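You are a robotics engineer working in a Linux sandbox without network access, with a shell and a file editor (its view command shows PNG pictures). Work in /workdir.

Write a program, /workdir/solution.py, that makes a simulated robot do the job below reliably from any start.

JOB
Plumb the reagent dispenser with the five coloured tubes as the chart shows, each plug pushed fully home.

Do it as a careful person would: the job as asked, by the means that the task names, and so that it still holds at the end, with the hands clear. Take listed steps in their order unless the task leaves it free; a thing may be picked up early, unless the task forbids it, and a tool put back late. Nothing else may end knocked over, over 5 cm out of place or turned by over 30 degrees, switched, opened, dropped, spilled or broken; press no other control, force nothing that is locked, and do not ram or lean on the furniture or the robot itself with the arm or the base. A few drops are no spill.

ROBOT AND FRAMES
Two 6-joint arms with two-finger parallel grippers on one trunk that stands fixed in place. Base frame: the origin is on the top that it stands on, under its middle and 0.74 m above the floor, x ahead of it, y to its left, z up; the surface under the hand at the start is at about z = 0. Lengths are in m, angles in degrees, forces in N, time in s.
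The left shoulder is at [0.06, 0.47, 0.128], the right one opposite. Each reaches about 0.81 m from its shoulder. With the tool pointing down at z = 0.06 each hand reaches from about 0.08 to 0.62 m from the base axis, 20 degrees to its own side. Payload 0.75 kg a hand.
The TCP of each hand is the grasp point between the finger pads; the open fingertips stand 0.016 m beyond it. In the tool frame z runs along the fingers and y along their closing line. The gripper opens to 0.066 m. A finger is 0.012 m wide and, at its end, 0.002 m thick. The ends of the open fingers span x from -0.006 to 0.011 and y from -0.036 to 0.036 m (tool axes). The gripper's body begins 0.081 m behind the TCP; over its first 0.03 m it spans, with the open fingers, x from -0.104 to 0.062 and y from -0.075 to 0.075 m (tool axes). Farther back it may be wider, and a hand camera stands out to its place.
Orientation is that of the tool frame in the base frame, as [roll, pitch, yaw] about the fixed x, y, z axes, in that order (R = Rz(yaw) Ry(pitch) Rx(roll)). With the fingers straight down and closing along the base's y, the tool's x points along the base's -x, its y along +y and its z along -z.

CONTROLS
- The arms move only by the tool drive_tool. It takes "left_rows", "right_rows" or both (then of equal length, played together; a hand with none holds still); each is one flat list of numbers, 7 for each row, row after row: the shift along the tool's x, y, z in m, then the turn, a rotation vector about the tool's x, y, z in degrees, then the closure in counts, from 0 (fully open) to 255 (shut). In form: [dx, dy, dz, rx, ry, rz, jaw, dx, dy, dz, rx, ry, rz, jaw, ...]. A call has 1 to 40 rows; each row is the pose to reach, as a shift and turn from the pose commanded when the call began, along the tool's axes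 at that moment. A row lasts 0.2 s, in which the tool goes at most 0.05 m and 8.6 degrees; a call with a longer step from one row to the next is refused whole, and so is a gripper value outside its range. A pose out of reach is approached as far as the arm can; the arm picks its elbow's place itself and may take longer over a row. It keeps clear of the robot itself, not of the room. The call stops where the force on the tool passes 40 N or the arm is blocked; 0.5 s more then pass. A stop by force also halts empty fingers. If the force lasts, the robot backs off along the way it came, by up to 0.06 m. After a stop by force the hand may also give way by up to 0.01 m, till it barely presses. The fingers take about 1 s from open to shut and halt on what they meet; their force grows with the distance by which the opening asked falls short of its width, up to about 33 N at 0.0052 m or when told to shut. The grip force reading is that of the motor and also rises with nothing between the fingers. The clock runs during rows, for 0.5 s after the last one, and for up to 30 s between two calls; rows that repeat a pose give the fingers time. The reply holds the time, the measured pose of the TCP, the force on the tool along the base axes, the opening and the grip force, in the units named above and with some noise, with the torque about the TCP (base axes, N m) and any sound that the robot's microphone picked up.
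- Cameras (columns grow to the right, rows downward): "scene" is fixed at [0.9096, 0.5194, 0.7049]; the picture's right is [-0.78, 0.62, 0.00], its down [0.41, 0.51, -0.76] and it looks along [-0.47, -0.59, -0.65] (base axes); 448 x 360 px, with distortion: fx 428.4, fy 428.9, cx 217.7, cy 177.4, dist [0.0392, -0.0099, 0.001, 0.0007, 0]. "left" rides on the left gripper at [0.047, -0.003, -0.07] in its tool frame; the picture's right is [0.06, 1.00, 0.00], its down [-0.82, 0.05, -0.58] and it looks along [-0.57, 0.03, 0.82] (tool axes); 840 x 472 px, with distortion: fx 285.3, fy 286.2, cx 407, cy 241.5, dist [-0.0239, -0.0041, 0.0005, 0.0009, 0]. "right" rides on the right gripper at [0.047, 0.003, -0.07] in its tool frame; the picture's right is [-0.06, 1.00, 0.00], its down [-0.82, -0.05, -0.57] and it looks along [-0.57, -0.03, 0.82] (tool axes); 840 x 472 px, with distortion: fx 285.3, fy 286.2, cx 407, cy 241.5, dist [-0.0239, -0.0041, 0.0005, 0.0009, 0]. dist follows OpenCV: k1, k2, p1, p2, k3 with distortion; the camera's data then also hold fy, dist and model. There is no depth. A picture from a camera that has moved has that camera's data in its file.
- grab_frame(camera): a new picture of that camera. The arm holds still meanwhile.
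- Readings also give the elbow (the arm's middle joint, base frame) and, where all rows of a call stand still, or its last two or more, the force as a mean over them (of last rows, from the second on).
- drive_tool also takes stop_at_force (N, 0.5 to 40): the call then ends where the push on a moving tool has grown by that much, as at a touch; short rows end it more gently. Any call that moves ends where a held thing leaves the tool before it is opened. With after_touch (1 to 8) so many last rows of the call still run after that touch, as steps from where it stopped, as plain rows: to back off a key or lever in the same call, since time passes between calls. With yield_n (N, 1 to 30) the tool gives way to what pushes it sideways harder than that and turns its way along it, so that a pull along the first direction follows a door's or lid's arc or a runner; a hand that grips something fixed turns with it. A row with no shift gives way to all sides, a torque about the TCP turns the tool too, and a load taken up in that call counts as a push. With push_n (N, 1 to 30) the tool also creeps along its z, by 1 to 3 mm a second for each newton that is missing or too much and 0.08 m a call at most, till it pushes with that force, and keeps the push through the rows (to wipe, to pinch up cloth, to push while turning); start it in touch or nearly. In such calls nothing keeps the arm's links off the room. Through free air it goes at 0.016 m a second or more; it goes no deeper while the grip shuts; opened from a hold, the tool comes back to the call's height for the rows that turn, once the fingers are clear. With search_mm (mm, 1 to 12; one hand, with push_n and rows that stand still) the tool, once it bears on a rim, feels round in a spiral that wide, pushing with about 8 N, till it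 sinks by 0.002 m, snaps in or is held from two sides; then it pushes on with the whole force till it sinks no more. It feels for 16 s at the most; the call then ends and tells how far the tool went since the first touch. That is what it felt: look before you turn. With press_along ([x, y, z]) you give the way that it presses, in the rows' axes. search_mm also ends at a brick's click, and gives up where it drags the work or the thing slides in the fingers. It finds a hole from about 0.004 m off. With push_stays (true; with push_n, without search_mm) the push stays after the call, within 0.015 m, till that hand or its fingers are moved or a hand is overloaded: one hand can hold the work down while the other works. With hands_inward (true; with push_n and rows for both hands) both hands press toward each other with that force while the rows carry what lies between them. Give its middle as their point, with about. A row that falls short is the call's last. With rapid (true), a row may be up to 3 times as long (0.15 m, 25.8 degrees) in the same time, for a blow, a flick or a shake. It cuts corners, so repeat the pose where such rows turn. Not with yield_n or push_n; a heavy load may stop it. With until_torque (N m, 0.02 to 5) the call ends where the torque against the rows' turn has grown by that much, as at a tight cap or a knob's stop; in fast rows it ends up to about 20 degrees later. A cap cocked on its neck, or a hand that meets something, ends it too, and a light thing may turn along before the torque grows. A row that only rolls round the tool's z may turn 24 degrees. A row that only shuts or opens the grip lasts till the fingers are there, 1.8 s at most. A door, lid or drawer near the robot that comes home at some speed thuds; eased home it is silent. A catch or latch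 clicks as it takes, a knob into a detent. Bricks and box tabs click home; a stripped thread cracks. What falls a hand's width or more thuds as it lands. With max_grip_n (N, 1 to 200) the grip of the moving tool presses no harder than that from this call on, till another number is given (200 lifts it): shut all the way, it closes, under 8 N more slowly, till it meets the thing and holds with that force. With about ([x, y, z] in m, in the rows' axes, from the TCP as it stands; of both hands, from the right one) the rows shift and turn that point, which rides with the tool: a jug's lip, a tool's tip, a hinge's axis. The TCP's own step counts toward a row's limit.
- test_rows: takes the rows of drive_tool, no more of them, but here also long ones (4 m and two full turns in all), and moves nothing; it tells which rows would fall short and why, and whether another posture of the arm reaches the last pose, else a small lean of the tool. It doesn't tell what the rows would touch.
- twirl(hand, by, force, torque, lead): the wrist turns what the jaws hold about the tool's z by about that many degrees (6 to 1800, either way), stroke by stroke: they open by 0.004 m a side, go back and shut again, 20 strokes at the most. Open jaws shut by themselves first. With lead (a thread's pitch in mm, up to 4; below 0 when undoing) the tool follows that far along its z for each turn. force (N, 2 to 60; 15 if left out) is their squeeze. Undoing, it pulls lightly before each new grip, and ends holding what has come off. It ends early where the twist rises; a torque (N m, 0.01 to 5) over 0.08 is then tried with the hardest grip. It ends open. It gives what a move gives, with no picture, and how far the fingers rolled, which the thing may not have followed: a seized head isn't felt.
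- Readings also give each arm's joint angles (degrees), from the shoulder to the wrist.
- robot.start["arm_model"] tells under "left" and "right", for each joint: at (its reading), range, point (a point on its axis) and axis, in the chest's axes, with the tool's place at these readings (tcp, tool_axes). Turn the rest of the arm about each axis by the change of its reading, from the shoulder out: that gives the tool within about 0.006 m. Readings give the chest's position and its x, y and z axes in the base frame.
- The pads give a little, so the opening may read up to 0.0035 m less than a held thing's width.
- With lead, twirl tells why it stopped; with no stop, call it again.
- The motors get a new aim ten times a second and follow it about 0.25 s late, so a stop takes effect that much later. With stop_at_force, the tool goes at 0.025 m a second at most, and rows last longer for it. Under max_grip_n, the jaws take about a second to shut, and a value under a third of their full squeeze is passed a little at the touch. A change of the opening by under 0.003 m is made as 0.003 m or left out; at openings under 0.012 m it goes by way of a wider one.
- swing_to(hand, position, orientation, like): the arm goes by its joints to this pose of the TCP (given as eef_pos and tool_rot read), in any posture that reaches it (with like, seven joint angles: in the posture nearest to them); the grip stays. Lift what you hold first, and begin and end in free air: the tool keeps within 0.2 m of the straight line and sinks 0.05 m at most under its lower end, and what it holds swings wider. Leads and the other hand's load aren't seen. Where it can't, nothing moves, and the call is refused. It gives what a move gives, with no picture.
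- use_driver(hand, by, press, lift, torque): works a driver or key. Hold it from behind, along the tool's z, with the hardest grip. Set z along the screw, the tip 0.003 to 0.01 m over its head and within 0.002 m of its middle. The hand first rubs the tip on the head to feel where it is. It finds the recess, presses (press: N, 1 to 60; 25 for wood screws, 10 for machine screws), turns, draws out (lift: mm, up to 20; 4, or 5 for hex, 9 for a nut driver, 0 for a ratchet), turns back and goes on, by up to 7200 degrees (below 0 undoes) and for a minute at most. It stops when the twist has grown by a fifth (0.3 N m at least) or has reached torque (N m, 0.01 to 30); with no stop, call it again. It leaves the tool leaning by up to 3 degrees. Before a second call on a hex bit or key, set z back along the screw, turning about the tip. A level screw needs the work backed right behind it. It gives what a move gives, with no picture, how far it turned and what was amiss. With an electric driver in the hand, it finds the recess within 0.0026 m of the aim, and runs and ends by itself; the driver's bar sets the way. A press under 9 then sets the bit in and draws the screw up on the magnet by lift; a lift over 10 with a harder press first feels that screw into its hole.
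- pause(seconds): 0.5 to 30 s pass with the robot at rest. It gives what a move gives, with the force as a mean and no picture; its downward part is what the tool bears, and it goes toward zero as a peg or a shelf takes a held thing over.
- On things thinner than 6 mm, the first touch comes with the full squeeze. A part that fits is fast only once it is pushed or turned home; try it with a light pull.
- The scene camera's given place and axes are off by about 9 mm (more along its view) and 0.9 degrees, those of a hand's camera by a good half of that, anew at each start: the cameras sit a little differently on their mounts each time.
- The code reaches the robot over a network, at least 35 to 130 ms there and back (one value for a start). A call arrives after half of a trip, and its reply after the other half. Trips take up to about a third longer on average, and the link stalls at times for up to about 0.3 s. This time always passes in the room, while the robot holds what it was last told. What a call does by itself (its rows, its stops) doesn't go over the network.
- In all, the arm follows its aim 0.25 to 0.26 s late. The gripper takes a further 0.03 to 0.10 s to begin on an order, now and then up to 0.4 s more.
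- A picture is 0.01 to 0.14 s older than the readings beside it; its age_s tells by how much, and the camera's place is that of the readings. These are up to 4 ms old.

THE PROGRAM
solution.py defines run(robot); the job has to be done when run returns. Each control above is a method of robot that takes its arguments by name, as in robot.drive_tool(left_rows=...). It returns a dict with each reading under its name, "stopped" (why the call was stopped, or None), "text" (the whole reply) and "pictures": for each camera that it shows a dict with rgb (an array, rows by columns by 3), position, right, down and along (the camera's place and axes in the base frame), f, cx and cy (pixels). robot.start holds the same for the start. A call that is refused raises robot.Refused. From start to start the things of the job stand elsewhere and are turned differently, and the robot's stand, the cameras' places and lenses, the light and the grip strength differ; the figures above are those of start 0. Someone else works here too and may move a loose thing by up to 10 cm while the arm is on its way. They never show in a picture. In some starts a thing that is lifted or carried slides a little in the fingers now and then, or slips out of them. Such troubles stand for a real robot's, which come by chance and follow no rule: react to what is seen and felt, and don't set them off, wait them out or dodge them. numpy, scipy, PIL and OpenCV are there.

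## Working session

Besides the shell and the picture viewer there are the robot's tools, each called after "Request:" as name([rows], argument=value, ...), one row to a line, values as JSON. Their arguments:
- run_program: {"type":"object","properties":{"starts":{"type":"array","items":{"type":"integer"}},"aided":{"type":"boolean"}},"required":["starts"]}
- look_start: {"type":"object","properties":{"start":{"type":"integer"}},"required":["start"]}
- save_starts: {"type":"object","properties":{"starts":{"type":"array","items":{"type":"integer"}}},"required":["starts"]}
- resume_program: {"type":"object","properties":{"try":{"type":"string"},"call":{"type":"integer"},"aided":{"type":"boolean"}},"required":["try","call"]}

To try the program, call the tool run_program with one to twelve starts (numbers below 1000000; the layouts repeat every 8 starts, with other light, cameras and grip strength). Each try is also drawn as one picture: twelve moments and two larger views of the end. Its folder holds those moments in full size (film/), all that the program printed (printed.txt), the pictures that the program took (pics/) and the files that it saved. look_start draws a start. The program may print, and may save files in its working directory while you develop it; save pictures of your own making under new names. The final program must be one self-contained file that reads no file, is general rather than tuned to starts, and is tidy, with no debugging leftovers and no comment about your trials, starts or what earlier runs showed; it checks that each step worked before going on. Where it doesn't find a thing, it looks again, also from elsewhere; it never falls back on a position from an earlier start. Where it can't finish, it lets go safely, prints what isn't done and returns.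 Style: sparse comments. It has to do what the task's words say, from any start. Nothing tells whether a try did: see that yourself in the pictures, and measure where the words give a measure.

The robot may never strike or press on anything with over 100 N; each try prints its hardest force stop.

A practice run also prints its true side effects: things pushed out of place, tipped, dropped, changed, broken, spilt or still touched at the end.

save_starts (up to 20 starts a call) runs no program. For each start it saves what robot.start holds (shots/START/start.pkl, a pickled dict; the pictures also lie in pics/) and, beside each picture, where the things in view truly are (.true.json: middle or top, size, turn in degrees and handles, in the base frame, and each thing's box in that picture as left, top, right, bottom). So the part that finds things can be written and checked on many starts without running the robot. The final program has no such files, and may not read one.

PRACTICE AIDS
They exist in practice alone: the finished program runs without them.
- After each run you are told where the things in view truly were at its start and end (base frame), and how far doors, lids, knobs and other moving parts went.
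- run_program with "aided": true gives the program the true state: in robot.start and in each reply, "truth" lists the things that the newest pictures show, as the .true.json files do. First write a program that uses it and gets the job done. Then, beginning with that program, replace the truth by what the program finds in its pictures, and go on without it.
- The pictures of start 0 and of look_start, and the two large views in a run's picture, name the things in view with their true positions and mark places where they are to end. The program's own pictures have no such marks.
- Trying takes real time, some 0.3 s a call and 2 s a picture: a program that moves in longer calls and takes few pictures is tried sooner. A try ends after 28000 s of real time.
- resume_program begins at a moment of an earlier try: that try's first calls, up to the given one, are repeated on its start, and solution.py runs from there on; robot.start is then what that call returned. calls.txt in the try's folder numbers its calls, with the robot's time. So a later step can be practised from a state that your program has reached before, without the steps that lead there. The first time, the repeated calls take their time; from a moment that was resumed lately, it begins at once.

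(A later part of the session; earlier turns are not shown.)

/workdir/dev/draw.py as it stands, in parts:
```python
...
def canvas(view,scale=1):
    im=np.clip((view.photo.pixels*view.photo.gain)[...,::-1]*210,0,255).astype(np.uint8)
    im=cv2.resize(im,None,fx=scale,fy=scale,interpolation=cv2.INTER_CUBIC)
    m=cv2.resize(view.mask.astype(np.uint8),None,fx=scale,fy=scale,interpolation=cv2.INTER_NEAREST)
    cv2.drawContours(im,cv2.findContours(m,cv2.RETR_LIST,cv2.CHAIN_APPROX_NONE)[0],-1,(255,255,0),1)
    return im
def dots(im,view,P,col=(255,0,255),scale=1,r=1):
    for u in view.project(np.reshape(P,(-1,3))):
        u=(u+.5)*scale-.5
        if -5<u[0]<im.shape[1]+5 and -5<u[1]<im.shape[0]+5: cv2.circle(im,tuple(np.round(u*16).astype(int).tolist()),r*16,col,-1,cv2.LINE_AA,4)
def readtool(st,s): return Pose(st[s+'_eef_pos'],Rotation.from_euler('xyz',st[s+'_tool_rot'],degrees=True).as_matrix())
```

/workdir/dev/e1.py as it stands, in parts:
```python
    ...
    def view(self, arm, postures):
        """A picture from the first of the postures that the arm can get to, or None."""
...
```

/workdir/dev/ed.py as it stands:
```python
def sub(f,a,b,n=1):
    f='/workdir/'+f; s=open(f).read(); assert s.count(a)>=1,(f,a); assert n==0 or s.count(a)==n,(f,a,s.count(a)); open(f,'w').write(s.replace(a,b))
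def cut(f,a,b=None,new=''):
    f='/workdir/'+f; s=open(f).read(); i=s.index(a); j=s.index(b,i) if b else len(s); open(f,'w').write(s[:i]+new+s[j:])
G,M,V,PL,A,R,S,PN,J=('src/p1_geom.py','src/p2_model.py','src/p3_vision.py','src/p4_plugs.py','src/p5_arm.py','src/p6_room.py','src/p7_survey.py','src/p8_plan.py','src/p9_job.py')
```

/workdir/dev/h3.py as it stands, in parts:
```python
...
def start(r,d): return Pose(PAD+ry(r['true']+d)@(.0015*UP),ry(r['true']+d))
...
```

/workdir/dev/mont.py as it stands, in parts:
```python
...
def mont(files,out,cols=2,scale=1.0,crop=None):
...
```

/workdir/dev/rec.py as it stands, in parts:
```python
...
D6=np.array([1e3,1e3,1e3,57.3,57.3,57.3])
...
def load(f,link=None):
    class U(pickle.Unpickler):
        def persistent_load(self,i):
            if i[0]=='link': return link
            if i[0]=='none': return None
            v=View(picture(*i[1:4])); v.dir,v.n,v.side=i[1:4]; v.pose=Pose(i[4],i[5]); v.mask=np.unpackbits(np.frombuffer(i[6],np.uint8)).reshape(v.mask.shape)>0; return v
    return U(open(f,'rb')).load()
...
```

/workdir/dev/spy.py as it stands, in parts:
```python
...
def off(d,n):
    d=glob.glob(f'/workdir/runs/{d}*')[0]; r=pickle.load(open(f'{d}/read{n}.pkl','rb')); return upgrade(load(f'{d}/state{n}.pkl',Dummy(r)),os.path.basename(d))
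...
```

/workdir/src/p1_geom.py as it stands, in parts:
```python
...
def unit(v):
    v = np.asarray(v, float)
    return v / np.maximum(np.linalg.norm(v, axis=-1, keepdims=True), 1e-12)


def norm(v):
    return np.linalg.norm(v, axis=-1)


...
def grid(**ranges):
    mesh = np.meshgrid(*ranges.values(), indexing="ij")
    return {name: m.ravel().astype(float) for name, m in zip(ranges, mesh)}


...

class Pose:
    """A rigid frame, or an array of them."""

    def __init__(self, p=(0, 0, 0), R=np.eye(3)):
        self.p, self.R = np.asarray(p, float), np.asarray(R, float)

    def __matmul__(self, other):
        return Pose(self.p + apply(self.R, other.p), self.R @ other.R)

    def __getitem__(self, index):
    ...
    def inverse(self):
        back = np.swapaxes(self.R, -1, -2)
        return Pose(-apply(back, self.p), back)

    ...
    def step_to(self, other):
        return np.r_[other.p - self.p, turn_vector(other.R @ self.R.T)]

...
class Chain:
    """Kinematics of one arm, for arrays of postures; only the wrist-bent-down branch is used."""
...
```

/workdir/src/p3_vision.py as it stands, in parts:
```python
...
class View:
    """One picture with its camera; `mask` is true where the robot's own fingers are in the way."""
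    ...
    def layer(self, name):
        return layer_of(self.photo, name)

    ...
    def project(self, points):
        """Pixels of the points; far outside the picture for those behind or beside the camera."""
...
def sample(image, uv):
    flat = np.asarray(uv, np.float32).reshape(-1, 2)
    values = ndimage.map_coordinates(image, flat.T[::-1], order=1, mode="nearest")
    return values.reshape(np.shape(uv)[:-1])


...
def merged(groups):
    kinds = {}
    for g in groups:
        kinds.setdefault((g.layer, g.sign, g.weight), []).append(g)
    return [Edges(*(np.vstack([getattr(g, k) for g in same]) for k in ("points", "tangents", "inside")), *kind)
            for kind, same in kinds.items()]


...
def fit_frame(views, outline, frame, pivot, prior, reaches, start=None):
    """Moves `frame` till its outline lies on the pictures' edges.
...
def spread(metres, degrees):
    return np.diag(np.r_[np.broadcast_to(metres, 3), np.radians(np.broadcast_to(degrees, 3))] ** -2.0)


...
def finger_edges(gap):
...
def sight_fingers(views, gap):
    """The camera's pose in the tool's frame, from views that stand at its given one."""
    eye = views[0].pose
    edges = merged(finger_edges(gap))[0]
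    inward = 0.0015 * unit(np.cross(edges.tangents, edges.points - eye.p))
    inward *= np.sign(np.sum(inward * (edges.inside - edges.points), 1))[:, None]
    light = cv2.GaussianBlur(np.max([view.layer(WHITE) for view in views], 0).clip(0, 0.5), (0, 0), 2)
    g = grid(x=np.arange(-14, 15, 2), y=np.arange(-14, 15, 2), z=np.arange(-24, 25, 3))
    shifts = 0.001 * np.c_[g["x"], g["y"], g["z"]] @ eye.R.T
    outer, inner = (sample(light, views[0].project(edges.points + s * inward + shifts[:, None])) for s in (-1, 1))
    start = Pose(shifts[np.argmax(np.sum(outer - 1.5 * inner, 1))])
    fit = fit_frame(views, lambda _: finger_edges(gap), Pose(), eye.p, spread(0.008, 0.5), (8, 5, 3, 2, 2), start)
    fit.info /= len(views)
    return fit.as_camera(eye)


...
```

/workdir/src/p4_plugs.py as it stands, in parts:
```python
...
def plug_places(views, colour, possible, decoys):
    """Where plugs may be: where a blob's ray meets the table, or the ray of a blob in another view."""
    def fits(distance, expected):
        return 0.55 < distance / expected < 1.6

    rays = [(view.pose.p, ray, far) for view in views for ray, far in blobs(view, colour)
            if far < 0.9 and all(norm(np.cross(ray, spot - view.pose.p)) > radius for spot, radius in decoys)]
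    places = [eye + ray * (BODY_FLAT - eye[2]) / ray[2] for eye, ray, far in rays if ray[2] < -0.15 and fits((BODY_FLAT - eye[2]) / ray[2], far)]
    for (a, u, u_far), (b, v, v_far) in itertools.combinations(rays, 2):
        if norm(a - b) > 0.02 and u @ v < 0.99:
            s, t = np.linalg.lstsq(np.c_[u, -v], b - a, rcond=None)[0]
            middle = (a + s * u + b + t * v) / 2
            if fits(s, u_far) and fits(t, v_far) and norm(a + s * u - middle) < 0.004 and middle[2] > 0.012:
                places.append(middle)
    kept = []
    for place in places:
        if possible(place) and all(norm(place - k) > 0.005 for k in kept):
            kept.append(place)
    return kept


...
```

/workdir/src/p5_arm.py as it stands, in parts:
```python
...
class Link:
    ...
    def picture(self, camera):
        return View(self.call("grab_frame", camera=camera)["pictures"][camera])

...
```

```bash
cd /workdir/dev; cat lg.py; python lg.py 041_start56 300 440 | cut -c1-250; echo; echo =======; python lg.py 041_start59 0 260 | cut -c1-250
```

```text
import sys,re,glob
d=glob.glob(f'/workdir/runs/{sys.argv[1]}*')[0]; a,b=int(sys.argv[2]),int(sys.argv[3]); on=False
for l in open(d+'/log.txt'):
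    m=re.match(r'## call (\d+)',l)
    if m: on=a<=int(m[1])<=b
    if on and l.strip():
        l=re.sub(r'\s+',' ',l).replace('[ ','[').replace(' ]',']').replace("'",'').replace('advance, ','')
        print(l[:250])
## call 307 t=542 cpu=93 yellow seated [] held [] unsure [] 
 follow 97 [-0.2 0.3 -0.1 -1.9 -3. 1.3] tilt 90 
 <OFF c318 [0.1 -0.6 1.7 -0.1 -0.6 0.1] > follow 98 [-0.7 -0.3 -0.1 -0.3 1.1 -1.2] tilt 90 
 <drag r c319 192 deepest 8> <drag r c323 179 deepest 9> held r 99 gap 0.0148 pad [1.1 -0.1 -5.] lean 107.1 chg 2.2 1.8 108/0.54 T -75/105 
## call 325 t=574 cpu=95 yellow seated [] held [r] unsure [] 
 <swinging 2> hanging want [0.11 0. 0.1] at [0.109 0.021 0.083] held r [0.088 -0.035 0.493] [-0.35 -0.6 0.73] tilt 3 cost 0.8 lean 53 clear 16 
 follow 104 [0.8 -1.1 0.4 5.9 -0.5 -59.5] tilt 2 
 follow 105 [-0.7 0.8 0.4 0.3 0.3 -0.7] tilt 2 
 follow 106 [-0. 0.8 0.2 -1. -0.3 0.4] tilt 2 
 held l 107 gap 0.013 pad [-4.1 0. 0.4] lean 53.8 chg 0.8 0.9 54/0.60 T 48/57 
 held r 108 gap 0.0148 pad [1.2 -0.1 -5.2] lean 107.6 chg 0.2 0.8 108/0.63 T 41/105 
## call 347 t=614 cpu=103 yellow seated [] held [l, r] unsure [] 
 laid r [0.124 -0.24 0.011] -90 dip 0 
 <drag r c351 124 deepest 5> 
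## call 352 t=628 cpu=104 yellow seated [] held [l] unsure [] 
 hanging want [0.14 0.03 0.07] at [0.156 0.004 0.059] held l [0.104 -0.009 0.459] [-0.55 -0.63 0.54] tilt 3 cost 1.8 lean 59 clear 16 
 follow 112 [-2.1 0.2 0.9 -0.5 2.4 4.2] tilt 4 
 follow 113 [-0.7 0.1 0.6 0.2 -1.2 0.5] tilt 3 
 follow 114 [-0.2 -0.2 -0.3 -0. 0.2 -0.2] tilt 3 
 held l 115 gap 0.013 pad [-3. -0.1 0.] lean 53.8 chg 1.1 0.1 54/0.70 T 52/69 
 held r 116 gap 0.0148 pad [-4.2 -0.3 0.6] lean 58.4 chg 0.6 0.8 58/0.68 T 54/60 
## call 374 t=660 cpu=109 yellow seated [] held [l, r] unsure [] 
 <OFF c375 [3.2 -1. -0.9 2.7 0.5 -0.1] [0.7 0.6 0.5 0.4 -0.6 -1.9] > <OFF c377 [4. -1.5 -1. 2.7 0.2 0.] > <OFF c379 [2.2 -0.5 -0.3 1.1 0.1 -0.1] > held l 117 gap 0.013 pad [-6.3 0.2 3.5] lean 54.2 chg 4.7 0.9 55/0.40 T 20/90 
 port valve 3 hd 64 fix [-0.4 -1.4 -0.6 -0.1 0.3 -0.3] 40 0.68 tip [19.2 -10.8 16.4] tilt 1.1 
 <OFF c382 [2.1 -0.5 -0.2 0.6 0.2 0.1] > <OFF c384 [2.2 -0.4 -0.1 0.8 0.1 0.3] > held l 118 gap 0.013 pad [-6.6 0.1 3.4] lean 55.2 chg 0.3 1.0 55/0.38 T 20/90 
 port valve 3 hd 64 fix [-0.5 -1.6 -0.7 -0.2 0.2 -0.3] 40 0.68 tip [19.8 -10.8 11.4] tilt 0.3 
 <OFF c387 [2. -0.6 -0.5 0.5 0.5 0.3] > <OFF c389 [2.2 -0.5 0.1 0.7 0.1 -0.2] > held l 119 gap 0.013 pad [-5.2 0.1 3.] lean 55.5 chg 1.4 0.7 87/0.55 T 21/91 
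 port valve 3 hd 61 fix [-0.3 -1.4 -0.5 -0.2 0.3 -0.4] 37 0.63 tip [21.2 -10.9 11.1] tilt 0.9 
 <OFF c392 [2.2 -0.5 -0.3 0.7 0.3 0.1] > <OFF c394 [2.3 -0.4 -0.1 0.7 0.1 -0.1] > held l 120 gap 0.013 pad [-5.6 0.2 3.2] lean 55.4 chg 0.4 0.2 55/0.41 T 22/90 
 port valve 3 hd 61 fix [-0.6 -1.6 -0.7 -0.1 0.3 -0.3] 36 0.61 tip [21.5 -10.8 11.] tilt 1.3 
 <OFF c397 [2.1 -0.7 -0.2 0.7 0.1 0.1] > <OFF c399 [2.2 -0.4 -0.3 0.8 0.1 -0.1] > held l 121 gap 0.013 pad [-5.2 0.2 3.1] lean 54.9 chg 0.5 0.5 55/0.43 T 23/91 
 port valve 3 hd 60 fix [-0.7 -1.3 -0.5 -0.1 0.1 -0.3] 37 0.63 tip [21.1 -9. 12.7] tilt 2.2 
 TROUBLE 402 the plug could not be lined up with valve 3 [([-0.019, -0.014, 0.111], -29.0, 34), ([-0.032, -0.227, 0.153], 166.0, 2)] [insert, find_bore, align] 
## call 402 t=697 cpu=114 yellow seated [] held [l, r] unsure [] 
 <OFF c403 [1.3 -0.3 -0.1 0.6 0.2 0.] [-0.2 0.2 -0. 0. -0. 0.6] > <OFF c405 [1.7 -0.8 -0.3 1.1 0.3 0.2] > <OFF c407 [2. -0.6 -0.1 1.1 0.1 -0.] > held l 122 gap 0.013 pad [-6.4 0.1 3.5] lean 54.8 chg 1.3 0.8 55/0.38 T 22/90 
 port valve 3 hd 64 fix [-0.2 -1.3 -0.5 -0.1 0.2 -0.3] 38 0.64 tip [19.9 -9.8 14.2] tilt 1.6 
 <OFF c410 [2.2 -0.3 -0.4 1.1 0.2 -0.2] > <OFF c412 [2.2 -0.3 -0.3 1. 0. 0.1] > held l 123 gap 0.013 pad [-4.4 0.1 2.9] lean 54.8 chg 2.1 0.8 54/0.43 T 21/91 
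 port valve 3 hd 62 fix [-0.6 -1.6 -0.6 -0.1 0.3 -0.3] 37 0.63 tip [23.8 -9.9 11.4] tilt 1.5 
 <OFF c415 [2.4 -0.6 0.1 1.2 0.1 -0.5] > <OFF c417 [2.3 -0.5 -0.6 0.9 0.2 0.1] > held l 124 gap 0.013 pad [-5.7 0.2 3.2] lean 55.0 chg 1.3 0.3 55/0.43 T 22/90 
 port valve 3 hd 61 fix [-0.5 -1.5 -0.4 -0.1 0.1 -0.3] 40 0.68 tip [20.2 -8.8 15.2] tilt 1.8 
 <OFF c420 [2.3 -0.5 -0.2 1. 0.1 -0.4] > <OFF c422 [2.4 -0.6 -0. 0.9 -0. 0.1] > held l 125 gap 0.013 pad [-3.8 0.2 2.7] lean 54.6 chg 1.9 0.8 54/0.40 T 22/90 
 port valve 3 hd 60 fix [-0.5 -1.3 -0.6 -0.1 0.2 -0.3] 36 0.61 tip [24.1 -11. 11.7] tilt 2.6 
 <OFF c425 [2.2 -0.4 -0.9 0.8 0.5 0.2] > <OFF c427 [2.4 -0.3 -0.2 1. 0.2 -0.1] > held l 126 gap 0.013 pad [-5.8 0.2 3.3] lean 55.0 chg 2.1 1.3 57/0.41 T 23/91 
 port valve 3 hd 62 fix [-0.4 -1.5 -0.3 -0.1 0.1 -0.3] 38 0.64 tip [21.4 -11.4 12.9] tilt 1.7 
 TROUBLE 430 the plug could not be lined up with valve 3 [([-0.02, -0.014, 0.112], -29.0, 34), ([-0.03, -0.227, 0.157], 166.0, 1)] [insert, find_bore, align] 
## call 430 t=725 cpu=118 yellow seated [] held [l, r] unsure [] STUCK 
 TROUBLE 430 no room to lay the plug down [([-0.02, -0.014, 0.112], -29.0, 34), ([-0.03, -0.227, 0.157], 166.0, 1)] [hand_over, lay_down] 
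## call 430 t=725 cpu=118 yellow seated [] held [l, r] unsure [] 
 <OFF c432 [1.4 -0.5 -0.4 1.5 0.7 -0.5] > <OFF c434 [1.8 -0.5 -0.2 1.2 -0. -0.2] > held l 127 gap 0.013 pad [-4. 0.2 2.8] lean 54.6 chg 1.8 0.9 53/0.39 T 22/90 
 port valve 3 hd 62 fix [-0.3 -1.6 -0.4 -0.1 0.2 -0.3] 37 0.63 tip [21.6 -7.5 12.7] tilt 2.2 
 <OFF c437 [2.2 -0.7 -0.1 1. 0. -0.2] > <OFF c439 [2.3 -0.5 -0.1 1.1 0.3 -0.1] > held l 128 gap 0.013 pad [-5. 0.3 2.9] lean 56.5 chg 0.9 2.0 57/0.40 T 21/91 
 port valve 3 hd 63 fix [-0.2 -1.5 -0.6 -0.1 0.3 -0.4] 40 0.68 tip [20. -11.9 13.1] tilt 0.8 
 <OFF c442 [2.1 -0.7 -0.3 0.9 0.1 -0.] > <OFF c444 [2.2 -0.4 -0.2 1. 0.1 -0.3] > held l 129 gap 0.013 pad [-3.8 0.1 2.8] lean 54.7 chg 1.2 2.0 55/0.43 T 23/91 
 port valve 3 hd 61 fix [-0.2 -1.6 -0.5 -0.1 0.1 -0.3] 37 0.63 tip [22.8 -9.4 12.1] tilt 2.8 
 <OFF c447 [2.4 -0.5 0.1 1.1 0.2 0.] > <OFF c449 [2.4 -0.4 -0.2 1. 0.3 -0.3] > held l 130 gap 0.013 pad [-3.7 0.2 2.7] lean 54.6 chg 0.2 0.3 54/0.41 T 23/91 
 port valve 3 hd 60 fix [-0.6 -1.5 -0.5 -0.1 0.2 -0.3] 38 0.64 tip [23. -11.4 12.5] tilt 2.9 
 <OFF c452 [2.3 -0.6 -0.4 0.9 0.2 -0.1] > <OFF c454 [2.4 -0.5 -0.2 0.9 0.1 0.1] > held l 131 gap 0.013 pad [-3.9 0.2 2.8] lean 54.6 chg 0.2 0.8 54/0.44 T 23/91 
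 port valve 3 hd 61 fix [-0.7 -1.4 -0.7 -0.1 0.1 -0.3] 39 0.66 tip [22.4 -10.9 13.5] tilt 2.3 
 TROUBLE 457 the plug could not be lined up with valve 3 [([-0.016, -0.012, 0.113], -29.0, 34), ([-0.031, -0.227, 0.157], 167.0, 1)] [insert, find_bore, align] 

=======
## call 39 t=82 cpu=38 orange seated [] held [] unsure [] 
 follow 19 [0.8 0.6 1.5 -0.8 -0.4 -2.4] tilt 90 
 follow 20 [0.1 0.2 0.2 -0.1 -0.3 -0.2] tilt 90 
 held r 21 gap 0.0148 pad [0.3 -0.1 -1.1] lean 52.8 chg 1.2 0.1 53/0.65 T -127/53 
## call 55 t=124 cpu=39 orange seated [] held [r] unsure [] 
 hanging want [0.11 0.06 0.07] at [0.127 0.04 0.066] held r [0.113 0.082 0.357] [0.1 0.37 0.93] tilt 17 cost 1.8 lean 59 clear 16 
 follow 25 [-6.1 10.1 11.9 -6.9 2.7 -5.] tilt 13 
 follow 26 [-0.3 -0.6 1.6 1. -1. 0.1] tilt 14 
 follow 27 [0.3 1.3 0.7 1. -0.4 2.2] tilt 14 
 TROUBLE 77 the fingers did not close on the plug [([0.129, 0.058, 0.071], -91.0, 13), ([0.112, 0.082, 0.36], -104.0, 158)] [catch, take_hanging, close_in, grab] 
## call 77 t=158 cpu=42 orange seated [] held [r] unsure [] 
 hanging want [0.14 0.09 0.07] at [0.147 0.081 0.087] held r [0.172 0.099 0.354] [0.55 0.15 0.82] tilt 25 cost 3.2 lean 65 clear 12 
 follow 31 [-2.2 -8.8 -5. -25. -3.8 16.9] tilt 14 
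 follow 32 [-0.7 2.9 5.7 -2.9 1. -0.5] tilt 13 
 follow 33 [-0.2 -0.1 0.6 0.8 -0.8 1.1] tilt 14 
 TROUBLE 99 the fingers did not close on the plug [([0.15, 0.086, 0.078], -96.0, 12), ([0.17, 0.1, 0.356], -101.0, 145)] [catch, take_hanging, close_in, grab] 
## call 99 t=186 cpu=45 orange seated [] held [r] unsure [] 
 hanging want [0.11 0.12 0.07] at [0.134 0.09 0.068] held r [0.093 0.149 0.355] [-0.28 0.49 0.83] tilt 47 cost 5.4 lean 59 clear 9 
 hanging want [0.11 0.12 0.07] at [0.106 0.134 0.08] held r [0.067 0.182 0.357] [-0.28 0.49 0.82] tilt 22 cost 6.1 lean 53 clear 16 
 follow 40 [-2.1 -7. 1.9 14.5 -8.7 -4.5] tilt 16 
 follow 41 [0.2 -0.8 -2.9 16.6 -7.2 -57.3] tilt 15 
 follow 42 [0.2 0.8 0.4 1. -0.1 -0.3] tilt 15 
 held l 43 gap 0.0118 pad [-4.5 3.3 -3.] lean 53.4 chg 3.5 0.5 54/0.59 T 55 
 held r 44 gap 0.0148 pad [2.8 -0.3 -2.1] lean 53.2 chg 2.7 0.7 54/0.57 T 53/92 
## call 128 t=224 cpu=51 orange seated [] held [l, r] unsure [] 
 TROUBLE 133 the plug slipped out of the fingers [([0.01, 0.232, 0.146], -109.0, 2), ([-0.002, 0.138, 0.112], -94.0, 1)] [insert, find_bore, align, locate, inspect] 
## call 134 t=236 cpu=51 orange seated [] held [r] unsure [] 
 hanging want [0.11 0.12 0.07] at [0.094 0.135 0.118] held r [0.081 0.158 0.343] [-0.53 0.64 0.56] tilt 40 cost 3.8 lean 65 clear 16 
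 follow 49 [-4.3 -8. 5.4 -34.4 -1.3 -22.9] tilt 42 
 follow 50 [1.3 0.9 1.9 -0.7 -0.1 -2.2] tilt 42 
 follow 51 [-0.1 -0. 0.4 0.1 0.5 1.7] tilt 43 
 held l 52 gap 0.0118 pad [-3.7 3.2 -1.3] lean 64.4 chg 3.3 1.6 64/0.58 T 61/123 
 held r 53 gap 0.0148 pad [0. -0.2 -0.9] lean 53.1 chg 3.1 0.6 53/0.58 T 62 
## call 157 t=269 cpu=55 orange seated [] held [l, r] unsure [] 
 held l 54 gap 0.0118 pad [-3.7 3.2 -1.2] lean 63.8 chg 0.1 0.6 62/0.51 T 64 
 port nozzle hd 70 fix [2.1 0.7 -2. 0.4 -0.2 0.6] 4 0.07 tip [-0.5 0.2 4.9] tilt 0.5 
 [1N 13.2] [4N 9.4] [7N 9.3] [1N 13.1] [4N 12.6] [1N 11.7] [4N 9.5] [7N 9.4] held l 55 gap 0.0118 pad [-4. 3.2 -1.1] lean 63.8 chg 0.3 0.4 65/0.56 T 64 
 port nozzle hd 70 fix [-1.3 1.5 -0.8 0.5 -0. 0.1] 7 0.14 tip [-0.4 -0.5 3.4] tilt 0.4 
 [1N 13.0] [4N 9.5] [7N 9.4] [1N 13.0] [4N 12.5] [1N 9.5] [4N 9.3] [7N 9.3] held l 56 gap 0.0118 pad [-3.8 3.1 -1.1] lean 64.0 chg 0.2 1.0 63/0.46 T 62/65 
 port nozzle hd 71 fix [2.3 0.5 -2.1 0.3 -0.2 0.5] 5 0.09 tip [1.2 -1.2 5.1] tilt 1.1 
 [1N 13.2] [4N 12.8] [1N 13.1] [4N 12.6] [1N 13.3] [4N 12.3] 
 TROUBLE 207 the bore of nozzle was not found [([0.011, 0.226, 0.14], -178.0, 1), ([-0.006, 0.142, 0.103], -95.0, 1)] [insert, find_bore] 
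## call 207 t=335 cpu=57 orange seated [] held [l, r] unsure [] STUCK 
 TROUBLE 207 no room to lay the plug down [([0.011, 0.226, 0.14], -178.0, 1), ([-0.006, 0.142, 0.103], -95.0, 1)] [hand_over, lay_down] 
## call 207 t=335 cpu=58 orange seated [] held [l, r] unsure [] 
 held l 57 gap 0.0118 pad [-3.8 3.1 -0.9] lean 63.5 chg 0.1 0.8 63/0.50 T 64 
 port nozzle hd 69 fix [0.6 -3.5 1.9 0.7 0.2 -0.8] 5 0.09 tip [0.7 -0.1 4.2] tilt 0.9 
 [1N 13.1] [4N 12.6] [1N 12.9] [4N 12.8] [1N 12.8] [4N 12.3] held l 58 gap 0.0118 pad [-3.9 3.1 -0.8] lean 63.5 chg 0.1 0.3 63/0.51 T 62/65 
 port nozzle hd 70 fix [2.3 0.9 -1.9 0.4 -0.2 0.5] 6 0.11 tip [-0. -0.4 4.] tilt 0.4 
 [1N 12.2] [4N 9.6] [7N 9.5] [1N 12.9] [4N 12.8] [1N 9.7] [4N 9.5] [7N 9.4] held l 59 gap 0.0118 pad [-4.1 3.2 -0.9] lean 64.8 chg 0.3 1.4 66/0.51 T 61/65 
 port nozzle hd 69 fix [1.7 -0.7 -0.5 0.6 -0.1 0.6] 3 0.06 tip [-0. 0.6 5.7] tilt 1.8 
 [1N 13.2] [4N 9.5] [7N 9.4] [1N 13.1] [4N 12.4] [1N 12.9] [4N 12.6] 
 TROUBLE 255 the bore of nozzle was not found [([0.01, 0.226, 0.14], -178.0, 2), ([0.001, 0.142, 0.124], -95.0, 2)] [insert, find_bore] 
## call 255 t=393 cpu=60 orange seated [] held [l, r] unsure [] 
 held l 60 gap 0.0118 pad [-4. 3.1 -0.8] lean 64.9 chg 0.1 0.4 65/0.47 T 63/66 
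 port nozzle hd 70 fix [-0.3 -1.9 0.3 0.4 0.1 -0.6] 2 0.04 tip [1.1 -1. 4.3] tilt 0.7 
 [1N 12.0] [4N 9.7] [7N 9.6] [1N 13.5] [4N 13.1] [1N 9.7] [4N 9.7] [7N 9.6] held l 61 gap 0.0118 pad [-4.2 3.2 -0.9] lean 66.4 chg 0.2 1.5 67/0.49 T 64/66 
 port nozzle hd 70 fix [0.7 -2.2 0.6 0.4 0.2 -0.9] 1 0.02 tip [-0.2 0.2 4.5] tilt 1.4 
 [1N 13.5] [4N 13.1] [1N 13.1] [4N 13.0] [1N 9.7] [4N 9.7] [7N 9.6] held l 62 gap 0.0118 pad [-4.1 3.1 -1.1] lean 67.9 chg 0.1 1.9 68/0.49 T 65/67 
 port nozzle hd 72 fix [0.1 -0.7 -1.1 -0. 0.1 -0.6] 6 0.12 tip [-1.3 -0.4 3.1] tilt 2.0 
 [1N 13.4] [4N 10.0] [7N 10.0] [1N 13.5] [4N 13.3] [1N 13.2] [4N 12.9] 
 TROUBLE 306 the bore of nozzle was not found [([0.009, 0.226, 0.139], 179.0, 0), ([-0.004, 0.142, 0.104], -95.0, 1)] [insert, find_bore] 
```

```bash
cd /workdir/dev; cat pics2.py; python pics2.py 3 0.62 041_start59:24,25,26,27,32,33,42,43,54
```

```text
import sys,glob,os,mont,cv2
ims=[]
for a in sys.argv[3:]:
    run,ns=a.split(':'); d=glob.glob(f'/workdir/runs/{run}*')[0]
    fs=sorted((x for x in glob.glob(d+'/pics/*.png') if '/000_' not in x),key=lambda x:int(os.path.basename(x).split('_')[0]))
    if os.path.exists(d+'/skip'): fs=fs[1:]
    for n in ns.split(','):
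        im=cv2.imread(fs[int(n)-1]); im=im if 'scene' in fs[int(n)-1] else im[::-1,::-1].copy(); cv2.putText(im,run[-2:]+'/'+n+' '+fs[int(n)-1].split('_')[-1][:-4],(4,24),0,.8,(0,255,255),2); ims.append(im)
mont.mont(ims,'/workdir/tmp/m.png',int(sys.argv[1]),float(sys.argv[2]))
```

View /workdir/tmp/m.png

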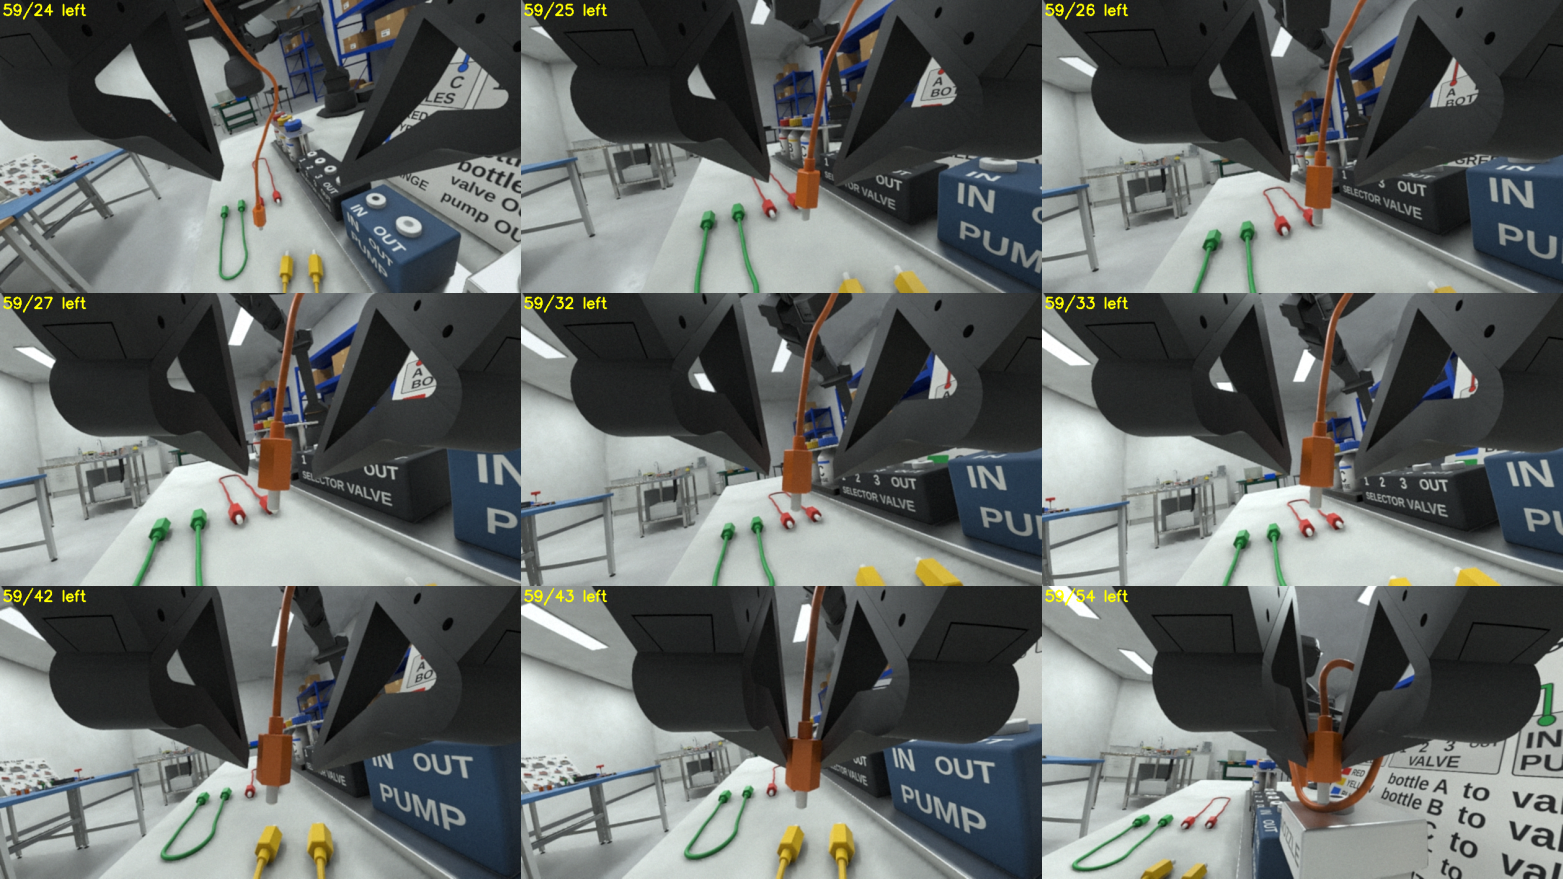

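```bash
cd /workdir/dev; cat > k13.py <<'E'
import sys
from spy import *
for run in sys.argv[1:]:
 for d in sorted(glob.glob('/workdir/runs/'+run+'*')):
  st=sorted(int(re.findall(r'state(\d+)',f)[0]) for f in glob.glob(d+'/state*.pkl'))
  if not st: continue
  try: job=off(os.path.basename(d),st[0])
  except Exception as e: print(d,e); continue
  txt=open(d+'/log.txt').read()
  for a in job.arms:
    pads=np.array([np.array(m.split(),float) for m in re.findall(r'held '+a.side[0]+r' \d+ gap [\d.]+ pad \[(.*?)\]',txt)]).reshape(-1,3)
    print(d[-11:],a.side[0],'fingers',(a.given_mount.step_to(a.finger_fit.frame)*D6).round(1),a.finger_fit.found,round(a.finger_fit.share,2),round(a.finger_fit.match,2),'mount',(a.finger_fit.frame.step_to(a.mount)*D6).round(1),'pady',np.median(pads[:,1]).round(1) if len(pads) else '')
E
python k13.py 041 035 040 | sed 's/  */ /g'
```

```text
041_start56 l fingers [ 0. 0.7 -5.3 -0.1 -0.1 -0. ] 516 0.96 0.93 mount [-0. 0.1 0. 0.1 -0. 0. ] pady 0.2
041_start56 r fingers [ 3. 3.1 -4. 0.1 -0.5 -0. ] 516 0.96 0.94 mount [-0. 0. 0. -0.1 -0. -0. ] pady -0.2
041_start57 l fingers [ 1.3 1.5 -1.6 -0.2 -0.3 -0.7] 515 0.96 0.93 mount [ 0. 0. 0. 0.1 -0. 0. ] pady 0.2
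041_start57 r fingers [-6.8 4.4 1.1 -0.3 0.3 0.4] 519 0.97 0.93 mount [ 0. -0. 0. -0. -0. -0.] pady 0.0
041_start58 l fingers [ 6. -4.3 -13.8 0.2 0.1 -0.6] 512 0.96 0.9 mount [-0. -0. 0. 0.1 -0. 0. ] pady 0.2
041_start58 r fingers [-3.1 -0.2 3.7 0.6 -0.2 0.3] 498 0.93 0.88 mount [ 0.1 -0. 0. -0.1 -0. -0. ] pady -0.1
041_start59 l fingers [-4.1 1.9 3.4 -1. -0.4 -1.1] 433 0.81 0.7 mount [ 0.4 0.7 -0.1 0.1 0.1 -0. ] pady 3.2
041_start59 r fingers [ 2.6 -2.8 -4.9 0. 0. 0.1] 513 0.96 0.93 mount [ 0. -0. 0. -0.1 0. -0. ] pady -0.2
041_start60 l fingers [-2.1 -1.6 5.1 -0.6 -0. -0.8] 506 0.94 0.91 mount [-0. -0. 0. 0. -0. 0.] pady 0.0
041_start60 r fingers [ 7.4 1.9 2.6 0. -0.2 -0.4] 513 0.96 0.91 mount [ 0. -0. 0. -0.1 -0. -0. ] pady -0.2
041_start62 l fingers [ 1.2 -4.2 3.3 0. -0.5 -0.4] 522 0.97 0.95 mount [ 0.1 0.1 0. 0.1 0. -0. ] pady -0.0
041_start62 r fingers [ 0.9 0.1 -3.6 0.5 0.4 0.2] 524 0.98 0.95 mount [ 0.1 0. 0. -0.1 -0. -0. ] pady -0.2
041_start63 l fingers [-4.9 5.6 2.2 -0.4 0. 0.3] 513 0.96 0.93 mount [ 0. -0. 0. 0.1 -0. 0. ] pady 0.1
041_start63 r fingers [ 0.7 2.8 -7.5 0.1 0.5 0.1] 529 0.99 0.97 mount [-0. 0. 0. -0. -0. -0.] pady -0.1
035_start41 l fingers [-2.6 -2.9 -6.2 -0.4 -0.4 0.2] 492 0.92 0.87 mount [-0. 0. 0. 0.1 -0. 0. ] pady 0.0
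035_start41 r fingers [-1.3 -6.3 3.6 0.3 -0.1 0.6] 529 0.99 0.97 mount [ 0. 0.1 0. -0.1 -0. -0. ] pady -0.1
035_start42 l fingers [ 3. -2.8 2.6 0.3 0. 0.1] 519 0.97 0.92 mount [ 0. 0. 0. 0.1 -0. 0. ] pady 0.1
035_start42 r fingers [-5.9 3.1 2.2 -0.4 -0.4 0.2] 507 0.95 0.92 mount [ 0. 0. 0. -0.1 -0. -0. ] pady -0.1
035_start43 l fingers [ 2.8 -2.2 -8.9 -0.6 0.1 -0.5] 515 0.96 0.92 mount [-0. -0. 0. 0. -0. 0.] pady 0.1
035_start43 r fingers [ 4. 4. -8.3 -0.4 -0.1 -0.3] 492 0.92 0.89 mount [ 0. -0. -0. -0.1 -0. -0. ] pady -0.1
035_start44 l fingers [-1.3 0. 7.5 -0.1 0.1 -0.3] 530 0.99 0.96 mount [0. 0.1 0. 0.1 0. 0. ] pady 0.2
035_start44 r fingers [-6.3 -0.6 1.2 0. 0.1 0.1] 496 0.93 0.87 mount [ 0. 0. 0. -0.1 -0. -0. ] pady -0.1
035_start45 l fingers [ 4.9 -3.4 -4.3 -0.5 0.1 -0.3] 523 0.98 0.94 mount [-0. 0. 0. 0. -0. 0.] pady 0.1
035_start45 r fingers [ 4.1 -1.9 -5.7 0.2 -0.1 -0.3] 519 0.97 0.94 mount [ 0. -0. 0. -0.1 -0. -0. ] pady -0.1
035_start46 l fingers [-2.5 -0.1 -5.2 -0.1 0. 0.1] 532 0.99 0.97 mount [-0. 0.1 0.1 0.1 -0. 0. ] pady 0.1
035_start46 r fingers [-8.2 -3.9 1.1 0.4 0.4 0.4] 513 0.96 0.91 mount [ 0. 0. -0. -0.1 -0. -0. ] pady -0.2
035_start47 l fingers [-0.4 4.8 1.7 0.1 0.1 -0.4] 526 0.98 0.95 mount [ 0. -0. 0. 0.1 -0. 0. ] pady 0.1
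035_start47 r fingers [-2.8 -2.7 1.7 0.1 0.2 -0.4] 504 0.94 0.89 mount [-0. -0. -0. -0.1 -0. -0. ] pady -0.2
040_start48 l fingers [ 4. 2.1 -1.9 -0.3 -0.1 0.2] 517 0.96 0.93 mount [0. 0.1 0. 0.1 0. 0. ] pady 0.1
040_start48 r fingers [-5.5 8.2 -1.4 0.3 -0.5 -0.3] 486 0.91 0.87 mount [ 0.1 -0. 0. -0.1 0. -0. ] pady -0.2
040_start49 l fingers [ 3.6 3.5 6.9 -0.8 -0.4 -0.1] 517 0.96 0.93 mount [ 0. 0. 0. 0.1 -0. 0. ] pady 0.1
040_start49 r fingers [2.5 1.1 1.4 0.1 0.2 0.3] 521 0.97 0.95 mount [ 0. 0. 0. -0.1 -0. -0. ] pady -0.0
```

```bash
cd /workdir/dev; cat > k14.py <<'E'
import sys
from spy import *
d=glob.glob('/workdir/runs/'+sys.argv[1]+'*')[0]; side=sys.argv[2]
st=pickle.load(open(d+'/start.pkl','rb')); L=pickle.load(open(d+'/looks.pkl','rb'))
job=off(sys.argv[1],min(int(re.findall(r'state(\d+)',f)[0]) for f in glob.glob(d+'/state*.pkl')))
a=job.arms[side=='right']
views=[View(st['pictures'][side]).at(a.given_mount)]+[View(picture(d,e['n'],side)).at(a.given_mount) for e in L if e['side']==side and e['gap']>.06][:3]
print([e['gap'] for e in L if e['side']==side][:5],st[side+'_width'])
ims=[]
for k in (1,2,3,4):
    f=sight_fingers(views[:k],.066); print(k,(a.given_mount.step_to(f.frame)*D6).round(1),f.found,round(f.match,2))
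for v in views:
    w=v.at(a.finger_fit.frame); im=canvas(w,2)
    for g in finger_edges(.066): dots(im,w,g.points,(0,255,0),2)
    ims.append(im[::-1,::-1][200:800,200:1500].copy())
mont.mont(ims,'/workdir/tmp/m.png',2,.6)
E
python k14.py 041_start59 left
```

```text
[0.0661, 0.0661, 0.0661, 0.0661, 0.0661] 0.0661
1 [-1.2  7.2 -6.6 -0.4 -0.3  0.3] 122 0.88
2 [-4.2  2.2  3.5 -0.9 -0.4 -1. ] 216 0.68
3 [-4.2  1.9  3.5 -1.  -0.4 -1.1] 335 0.72
4 [-4.2  1.9  3.5 -1.  -0.4 -1.1] 434 0.7
```

View /workdir/tmp/m.png

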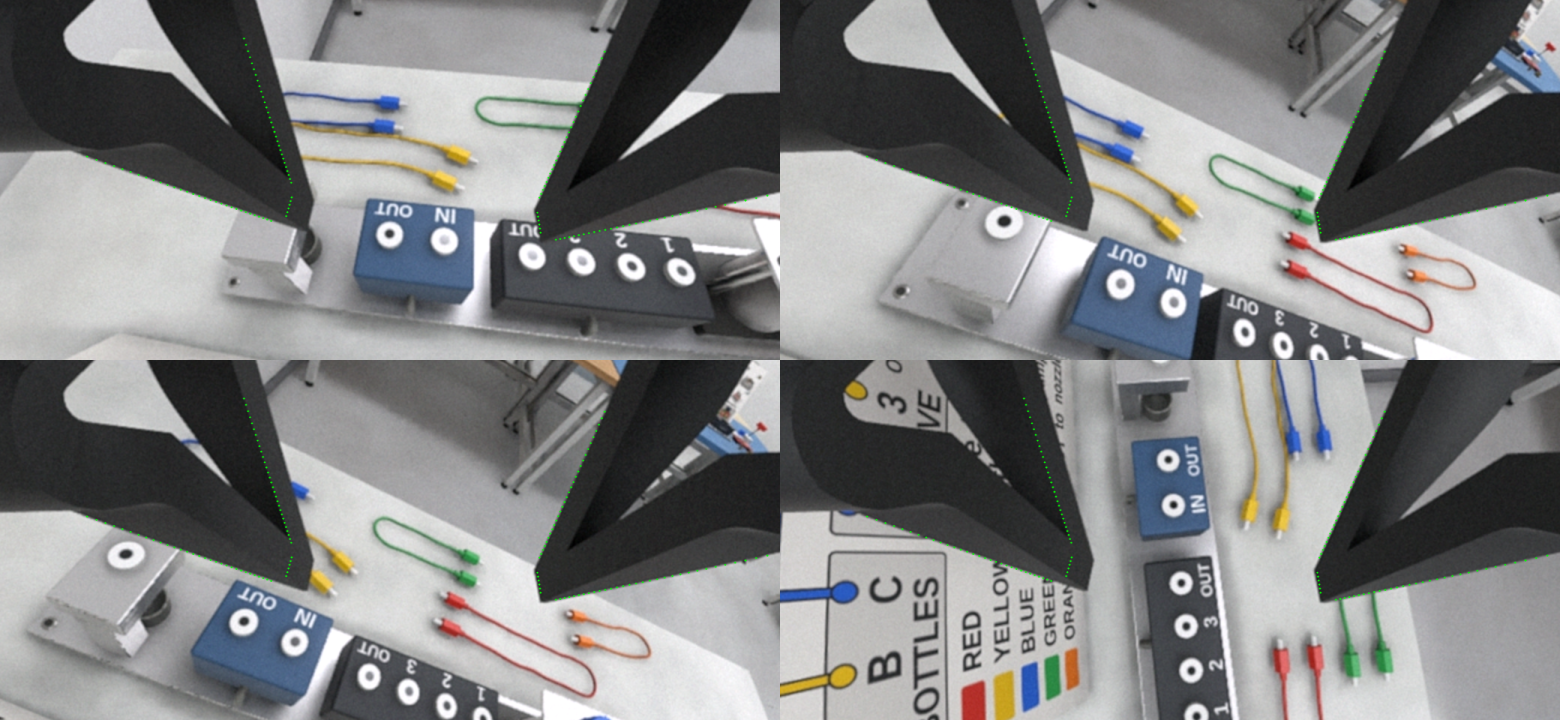

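```bash
cd /workdir/dev; cat > k15.py <<'E'
import sys
from spy import *
def coarse(views,gap,w=1.5,off=.0015):
    eye = views[0].pose
    edges = merged(finger_edges(gap))[0]
    inward = off * unit(np.cross(edges.tangents, edges.points - eye.p))
    inward *= np.sign(np.sum(inward * (edges.inside - edges.points), 1))[:, None]
    light = cv2.GaussianBlur(np.max([view.layer(WHITE) for view in views], 0).clip(0, 0.5), (0, 0), 2)
    g = grid(x=np.arange(-14, 15, 2), y=np.arange(-14, 15, 2), z=np.arange(-24, 25, 3))
    shifts = 0.001 * np.c_[g["x"], g["y"], g["z"]] @ eye.R.T
    outer, inner = (sample(light, views[0].project(edges.points + s * inward + shifts[:, None])) for s in (-1, 1))
    sc=np.sum(outer - w * inner, 1); keep=[]
    for k in np.argsort(-sc):
        if all(norm(shifts[k]-shifts[j])>.005 for j in keep): keep.append(k)
        if len(keep)==8: break
    out=[]
    for k in keep:
        fit = fit_frame(views, lambda _: finger_edges(gap), Pose(), eye.p, spread(0.008, 0.5), (8, 5, 3, 2, 2), Pose(shifts[k]))
        out.append((round(float(sc[k]),1),(shifts[k]@eye.R*1e3).round().astype(int).tolist(),round(float(fit.match),2)))
    return out
for run in sys.argv[1:]:
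  for d in sorted(glob.glob('/workdir/runs/'+run+'*')):
    st=pickle.load(open(d+'/start.pkl','rb')); L=pickle.load(open(d+'/looks.pkl','rb'))
    for side in SIDES:
        ch=Chain(st,side); v0=View(st['pictures'][side]); m=readtool(st,side).inverse()@v0.pose
        views=[v0.at(m)]+[View(picture(d,e['n'],side)).at(m) for e in L if e['side']==side and e['gap']>.06][:3]
        t=time.time(); o=coarse(views,.066); print(d[-11:],side[0],round(time.time()-t,1),o[0][:2],[x[2] for x in o],[x[0] for x in o][:4])
E
python k15.py 041 035
```

```text
041_start56 l 0.6 (11.6, [0, -2, 3]) [0.93, 0.7, 0.93, 0.93, 0.44, 0.73, 0.43, 0.35] [11.6, 9.6, 8.0, 4.2]
041_start56 r 0.8 (12.8, [-2, 0, 3]) [0.94, 0.7, 0.68, 0.7, 0.42, 0.42, 0.94, 0.94] [12.8, 8.0, 7.4, 7.2]
041_start57 l 0.8 (10.9, [-2, 0, 0]) [0.93, 0.66, 0.44, 0.56, 0.66, 0.44, 0.46, 0.93] [10.9, 5.2, 4.6, 4.5]
041_start57 r 0.7 (11.9, [-4, -2, -9]) [0.93, 0.46, 0.93, 0.41, 0.93, 0.55, 0.55, 0.26] [11.9, 8.9, 5.7, 5.7]
041_start58 l 0.6 (7.4, [4, -2, 15]) [0.9, 0.9, 0.71, 0.53, 0.44, 0.53, 0.45, 0.43] [7.4, 6.2, 3.3, 2.4]
041_start58 r 0.7 (12.6, [2, 0, -6]) [0.88, 0.59, 0.88, 0.61, 0.42, 0.43, 0.5, 0.61] [12.6, 7.7, 6.9, 6.7]
041_start59 l 0.4 (9.3, [-4, 0, -9]) [0.7, 0.93, 0.93, 0.7, 0.44, 0.36, 0.44, 0.32] [9.3, 8.5, 7.3, 5.5]
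041_start59 r 0.7 (9.7, [4, 0, 3]) [0.93, 0.73, 0.66, 0.47, 0.73, 0.46, 0.46, 0.62] [9.7, 6.8, 6.0, 5.6]
041_start60 l 0.7 (13.2, [0, 2, -6]) [0.91, 0.91, 0.58, 0.44, 0.51, 0.64, 0.69, 0.44] [13.2, 7.1, 5.4, 2.8]
041_start60 r 0.7 (18.9, [-2, 8, 0]) [0.91, 0.66, 0.66, 0.91, 0.6, 0.59, 0.91, 0.49] [18.9, 12.0, 11.0, 9.0]
041_start62 l 0.4 (15.1, [4, 4, -6]) [0.95, 0.95, 0.6, 0.6, 0.72, 0.45, 0.41, 0.72] [15.1, 12.8, 9.4, 6.8]
041_start62 r 0.4 (11.7, [0, 0, 3]) [0.95, 0.95, 0.61, 0.47, 0.61, 0.67, 0.67, 0.46] [11.7, 10.7, 7.0, 5.9]
041_start63 l 0.7 (15.2, [-6, -2, -6]) [0.93, 0.62, 0.93, 0.62, 0.44, 0.46, 0.66, 0.28] [15.2, 9.0, 7.8, 7.3]
041_start63 r 0.5 (14.8, [-2, -2, 6]) [0.97, 0.97, 0.45, 0.68, 0.46, 0.68, 0.97, 0.97] [14.8, 10.4, 7.5, 6.8]
035_start41 l 0.5 (12.3, [2, -4, 0]) [0.87, 0.62, 0.43, 0.43, 0.87, 0.43, 0.66, 0.87] [12.3, 7.7, 6.6, 5.0]
035_start41 r 0.5 (17.4, [8, 2, -6]) [0.97, 0.67, 0.67, 0.45, 0.67, 0.97, 0.56, 0.45] [17.4, 10.8, 9.4, 5.6]
035_start42 l 0.4 (8.2, [4, 6, -3]) [0.92, 0.62, 0.44, 0.5, 0.92, 0.92, 0.39, 0.67] [8.2, 5.4, 2.1, 1.3]
035_start42 r 0.8 (13.3, [-4, -2, -9]) [0.92, 0.92, 0.63, 0.63, 0.45, 0.67, 0.67, 0.46] [13.3, 9.5, 7.8, 6.5]
035_start43 l 0.4 (11.7, [0, -2, 9]) [0.92, 0.92, 0.62, 0.45, 0.44, 0.62, 0.74, 0.35] [11.7, 9.8, 5.4, 4.5]
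035_start43 r 0.4 (10.6, [-4, 0, 6]) [0.89, 0.66, 0.43, 0.66, 0.42, 0.61, 0.89, 0.44] [10.6, 6.6, 6.5, 6.5]
035_start44 l 0.4 (14.4, [0, 4, -9]) [0.96, 0.61, 0.61, 0.96, 0.44, 0.68, 0.96, 0.45] [14.4, 8.1, 6.7, 5.0]
035_start44 r 0.8 (14.5, [0, -2, -9]) [0.87, 0.87, 0.46, 0.45, 0.63, 0.45, 0.62, 0.63] [14.5, 10.5, 8.8, 7.5]
035_start45 l 0.7 (10.8, [2, 2, 6]) [0.95, 0.95, 0.67, 0.44, 0.34, 0.44, 0.67, 0.35] [10.8, 7.1, 5.0, 3.0]
035_start45 r 0.4 (12.4, [2, 2, 3]) [0.94, 0.77, 0.94, 0.7, 0.7, 0.7, 0.42, 0.41] [12.4, 9.0, 7.9, 6.1]
035_start46 l 0.5 (13.8, [0, -4, 0]) [0.97, 0.66, 0.97, 0.66, 0.47, 0.46, 0.75, 0.97] [13.8, 7.4, 7.4, 6.4]
035_start46 r 0.7 (17.0, [4, -4, -9]) [0.91, 0.46, 0.44, 0.65, 0.64, 0.91, 0.29, 0.27] [17.0, 11.9, 8.1, 7.4]
035_start47 l 0.7 (14.9, [-6, 2, -3]) [0.95, 0.62, 0.95, 0.46, 0.68, 0.62, 0.46, 0.41] [14.9, 10.2, 8.2, 7.7]
035_start47 r 0.8 (17.5, [2, 0, -6]) [0.89, 0.89, 0.57, 0.43, 0.57, 0.43, 0.89, 0.42] [17.5, 10.4, 10.1, 8.9]
```

```bash
cd /workdir/dev; python - <<'E'
from ed import *
sub(V,"""    start = Pose(shifts[np.argmax(np.sum(outer - 1.5 * inner, 1))])
    fit = fit_frame(views, lambda _: finger_edges(gap), Pose(), eye.p, spread(0.008, 0.5), (8, 5, 3, 2, 2), start)
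""","""    starts = spaced(shifts[np.argsort(np.sum(1.5 * inner - outer, 1))[:300]], 0.005)[:10]
    fit = max((fit_frame(views, lambda _: finger_edges(gap), Pose(), eye.p, spread(0.008, 0.5), (8, 5, 3, 2, 2), Pose(start)) for start in starts),
              key=lambda trial: trial.match)
""")
sub(G,"""class Pose:
""",'''def spaced(points, least):
    """The points, less each that is nearer than this to one kept before it."""
    kept = []
    for point in points:
        if all(norm(point - other) > least for other in kept):
            kept.append(point)
    return kept


class Pose:
''')
sub(PL,"""    kept = []
    for place in places:
        if possible(place) and all(norm(place - k) > 0.005 for k in kept):
            kept.append(place)
    return kept
""","""    return spaced(filter(possible, places), 0.005)
""")
E
python k14.py 041_start59 left; python pics2.py 3 0.62 041_start56:115,116,117,119; ls ../runs/041_start56/film; sed -n 372,380p ../runs/041_start56/calls.txt | cut -c1-200
```

```text
[0.0661, 0.0661, 0.0661, 0.0661, 0.0661] 0.0661
1 [-1.2  7.2 -6.6 -0.4 -0.3  0.3] 122 0.88
2 [-1.1  7.1 -6.6 -0.5 -0.4  0.3] 253 0.92
3 [-1.1  7.  -6.6 -0.5 -0.4  0.2] 381 0.92
4 [-1.1  7.  -6.6 -0.5 -0.4  0.2] 513 0.93
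00_0s.png
01_21s.png
02_62s.png
03_87s.png
04_148s.png
05_209s.png
06_261s.png
07_359s.png
08_460s.png
09_571s.png
10_785s.png
11_835s.png
372 660.0 s drive_tool
373 660.1 s grab_frame
374 660.4 s grab_frame
375 671.1 s drive_tool
376 671.9 s swing_to
377 673.9 s drive_tool
378 674.8 s swing_to
379 676.6 s drive_tool
380 676.7 s grab_frame
```

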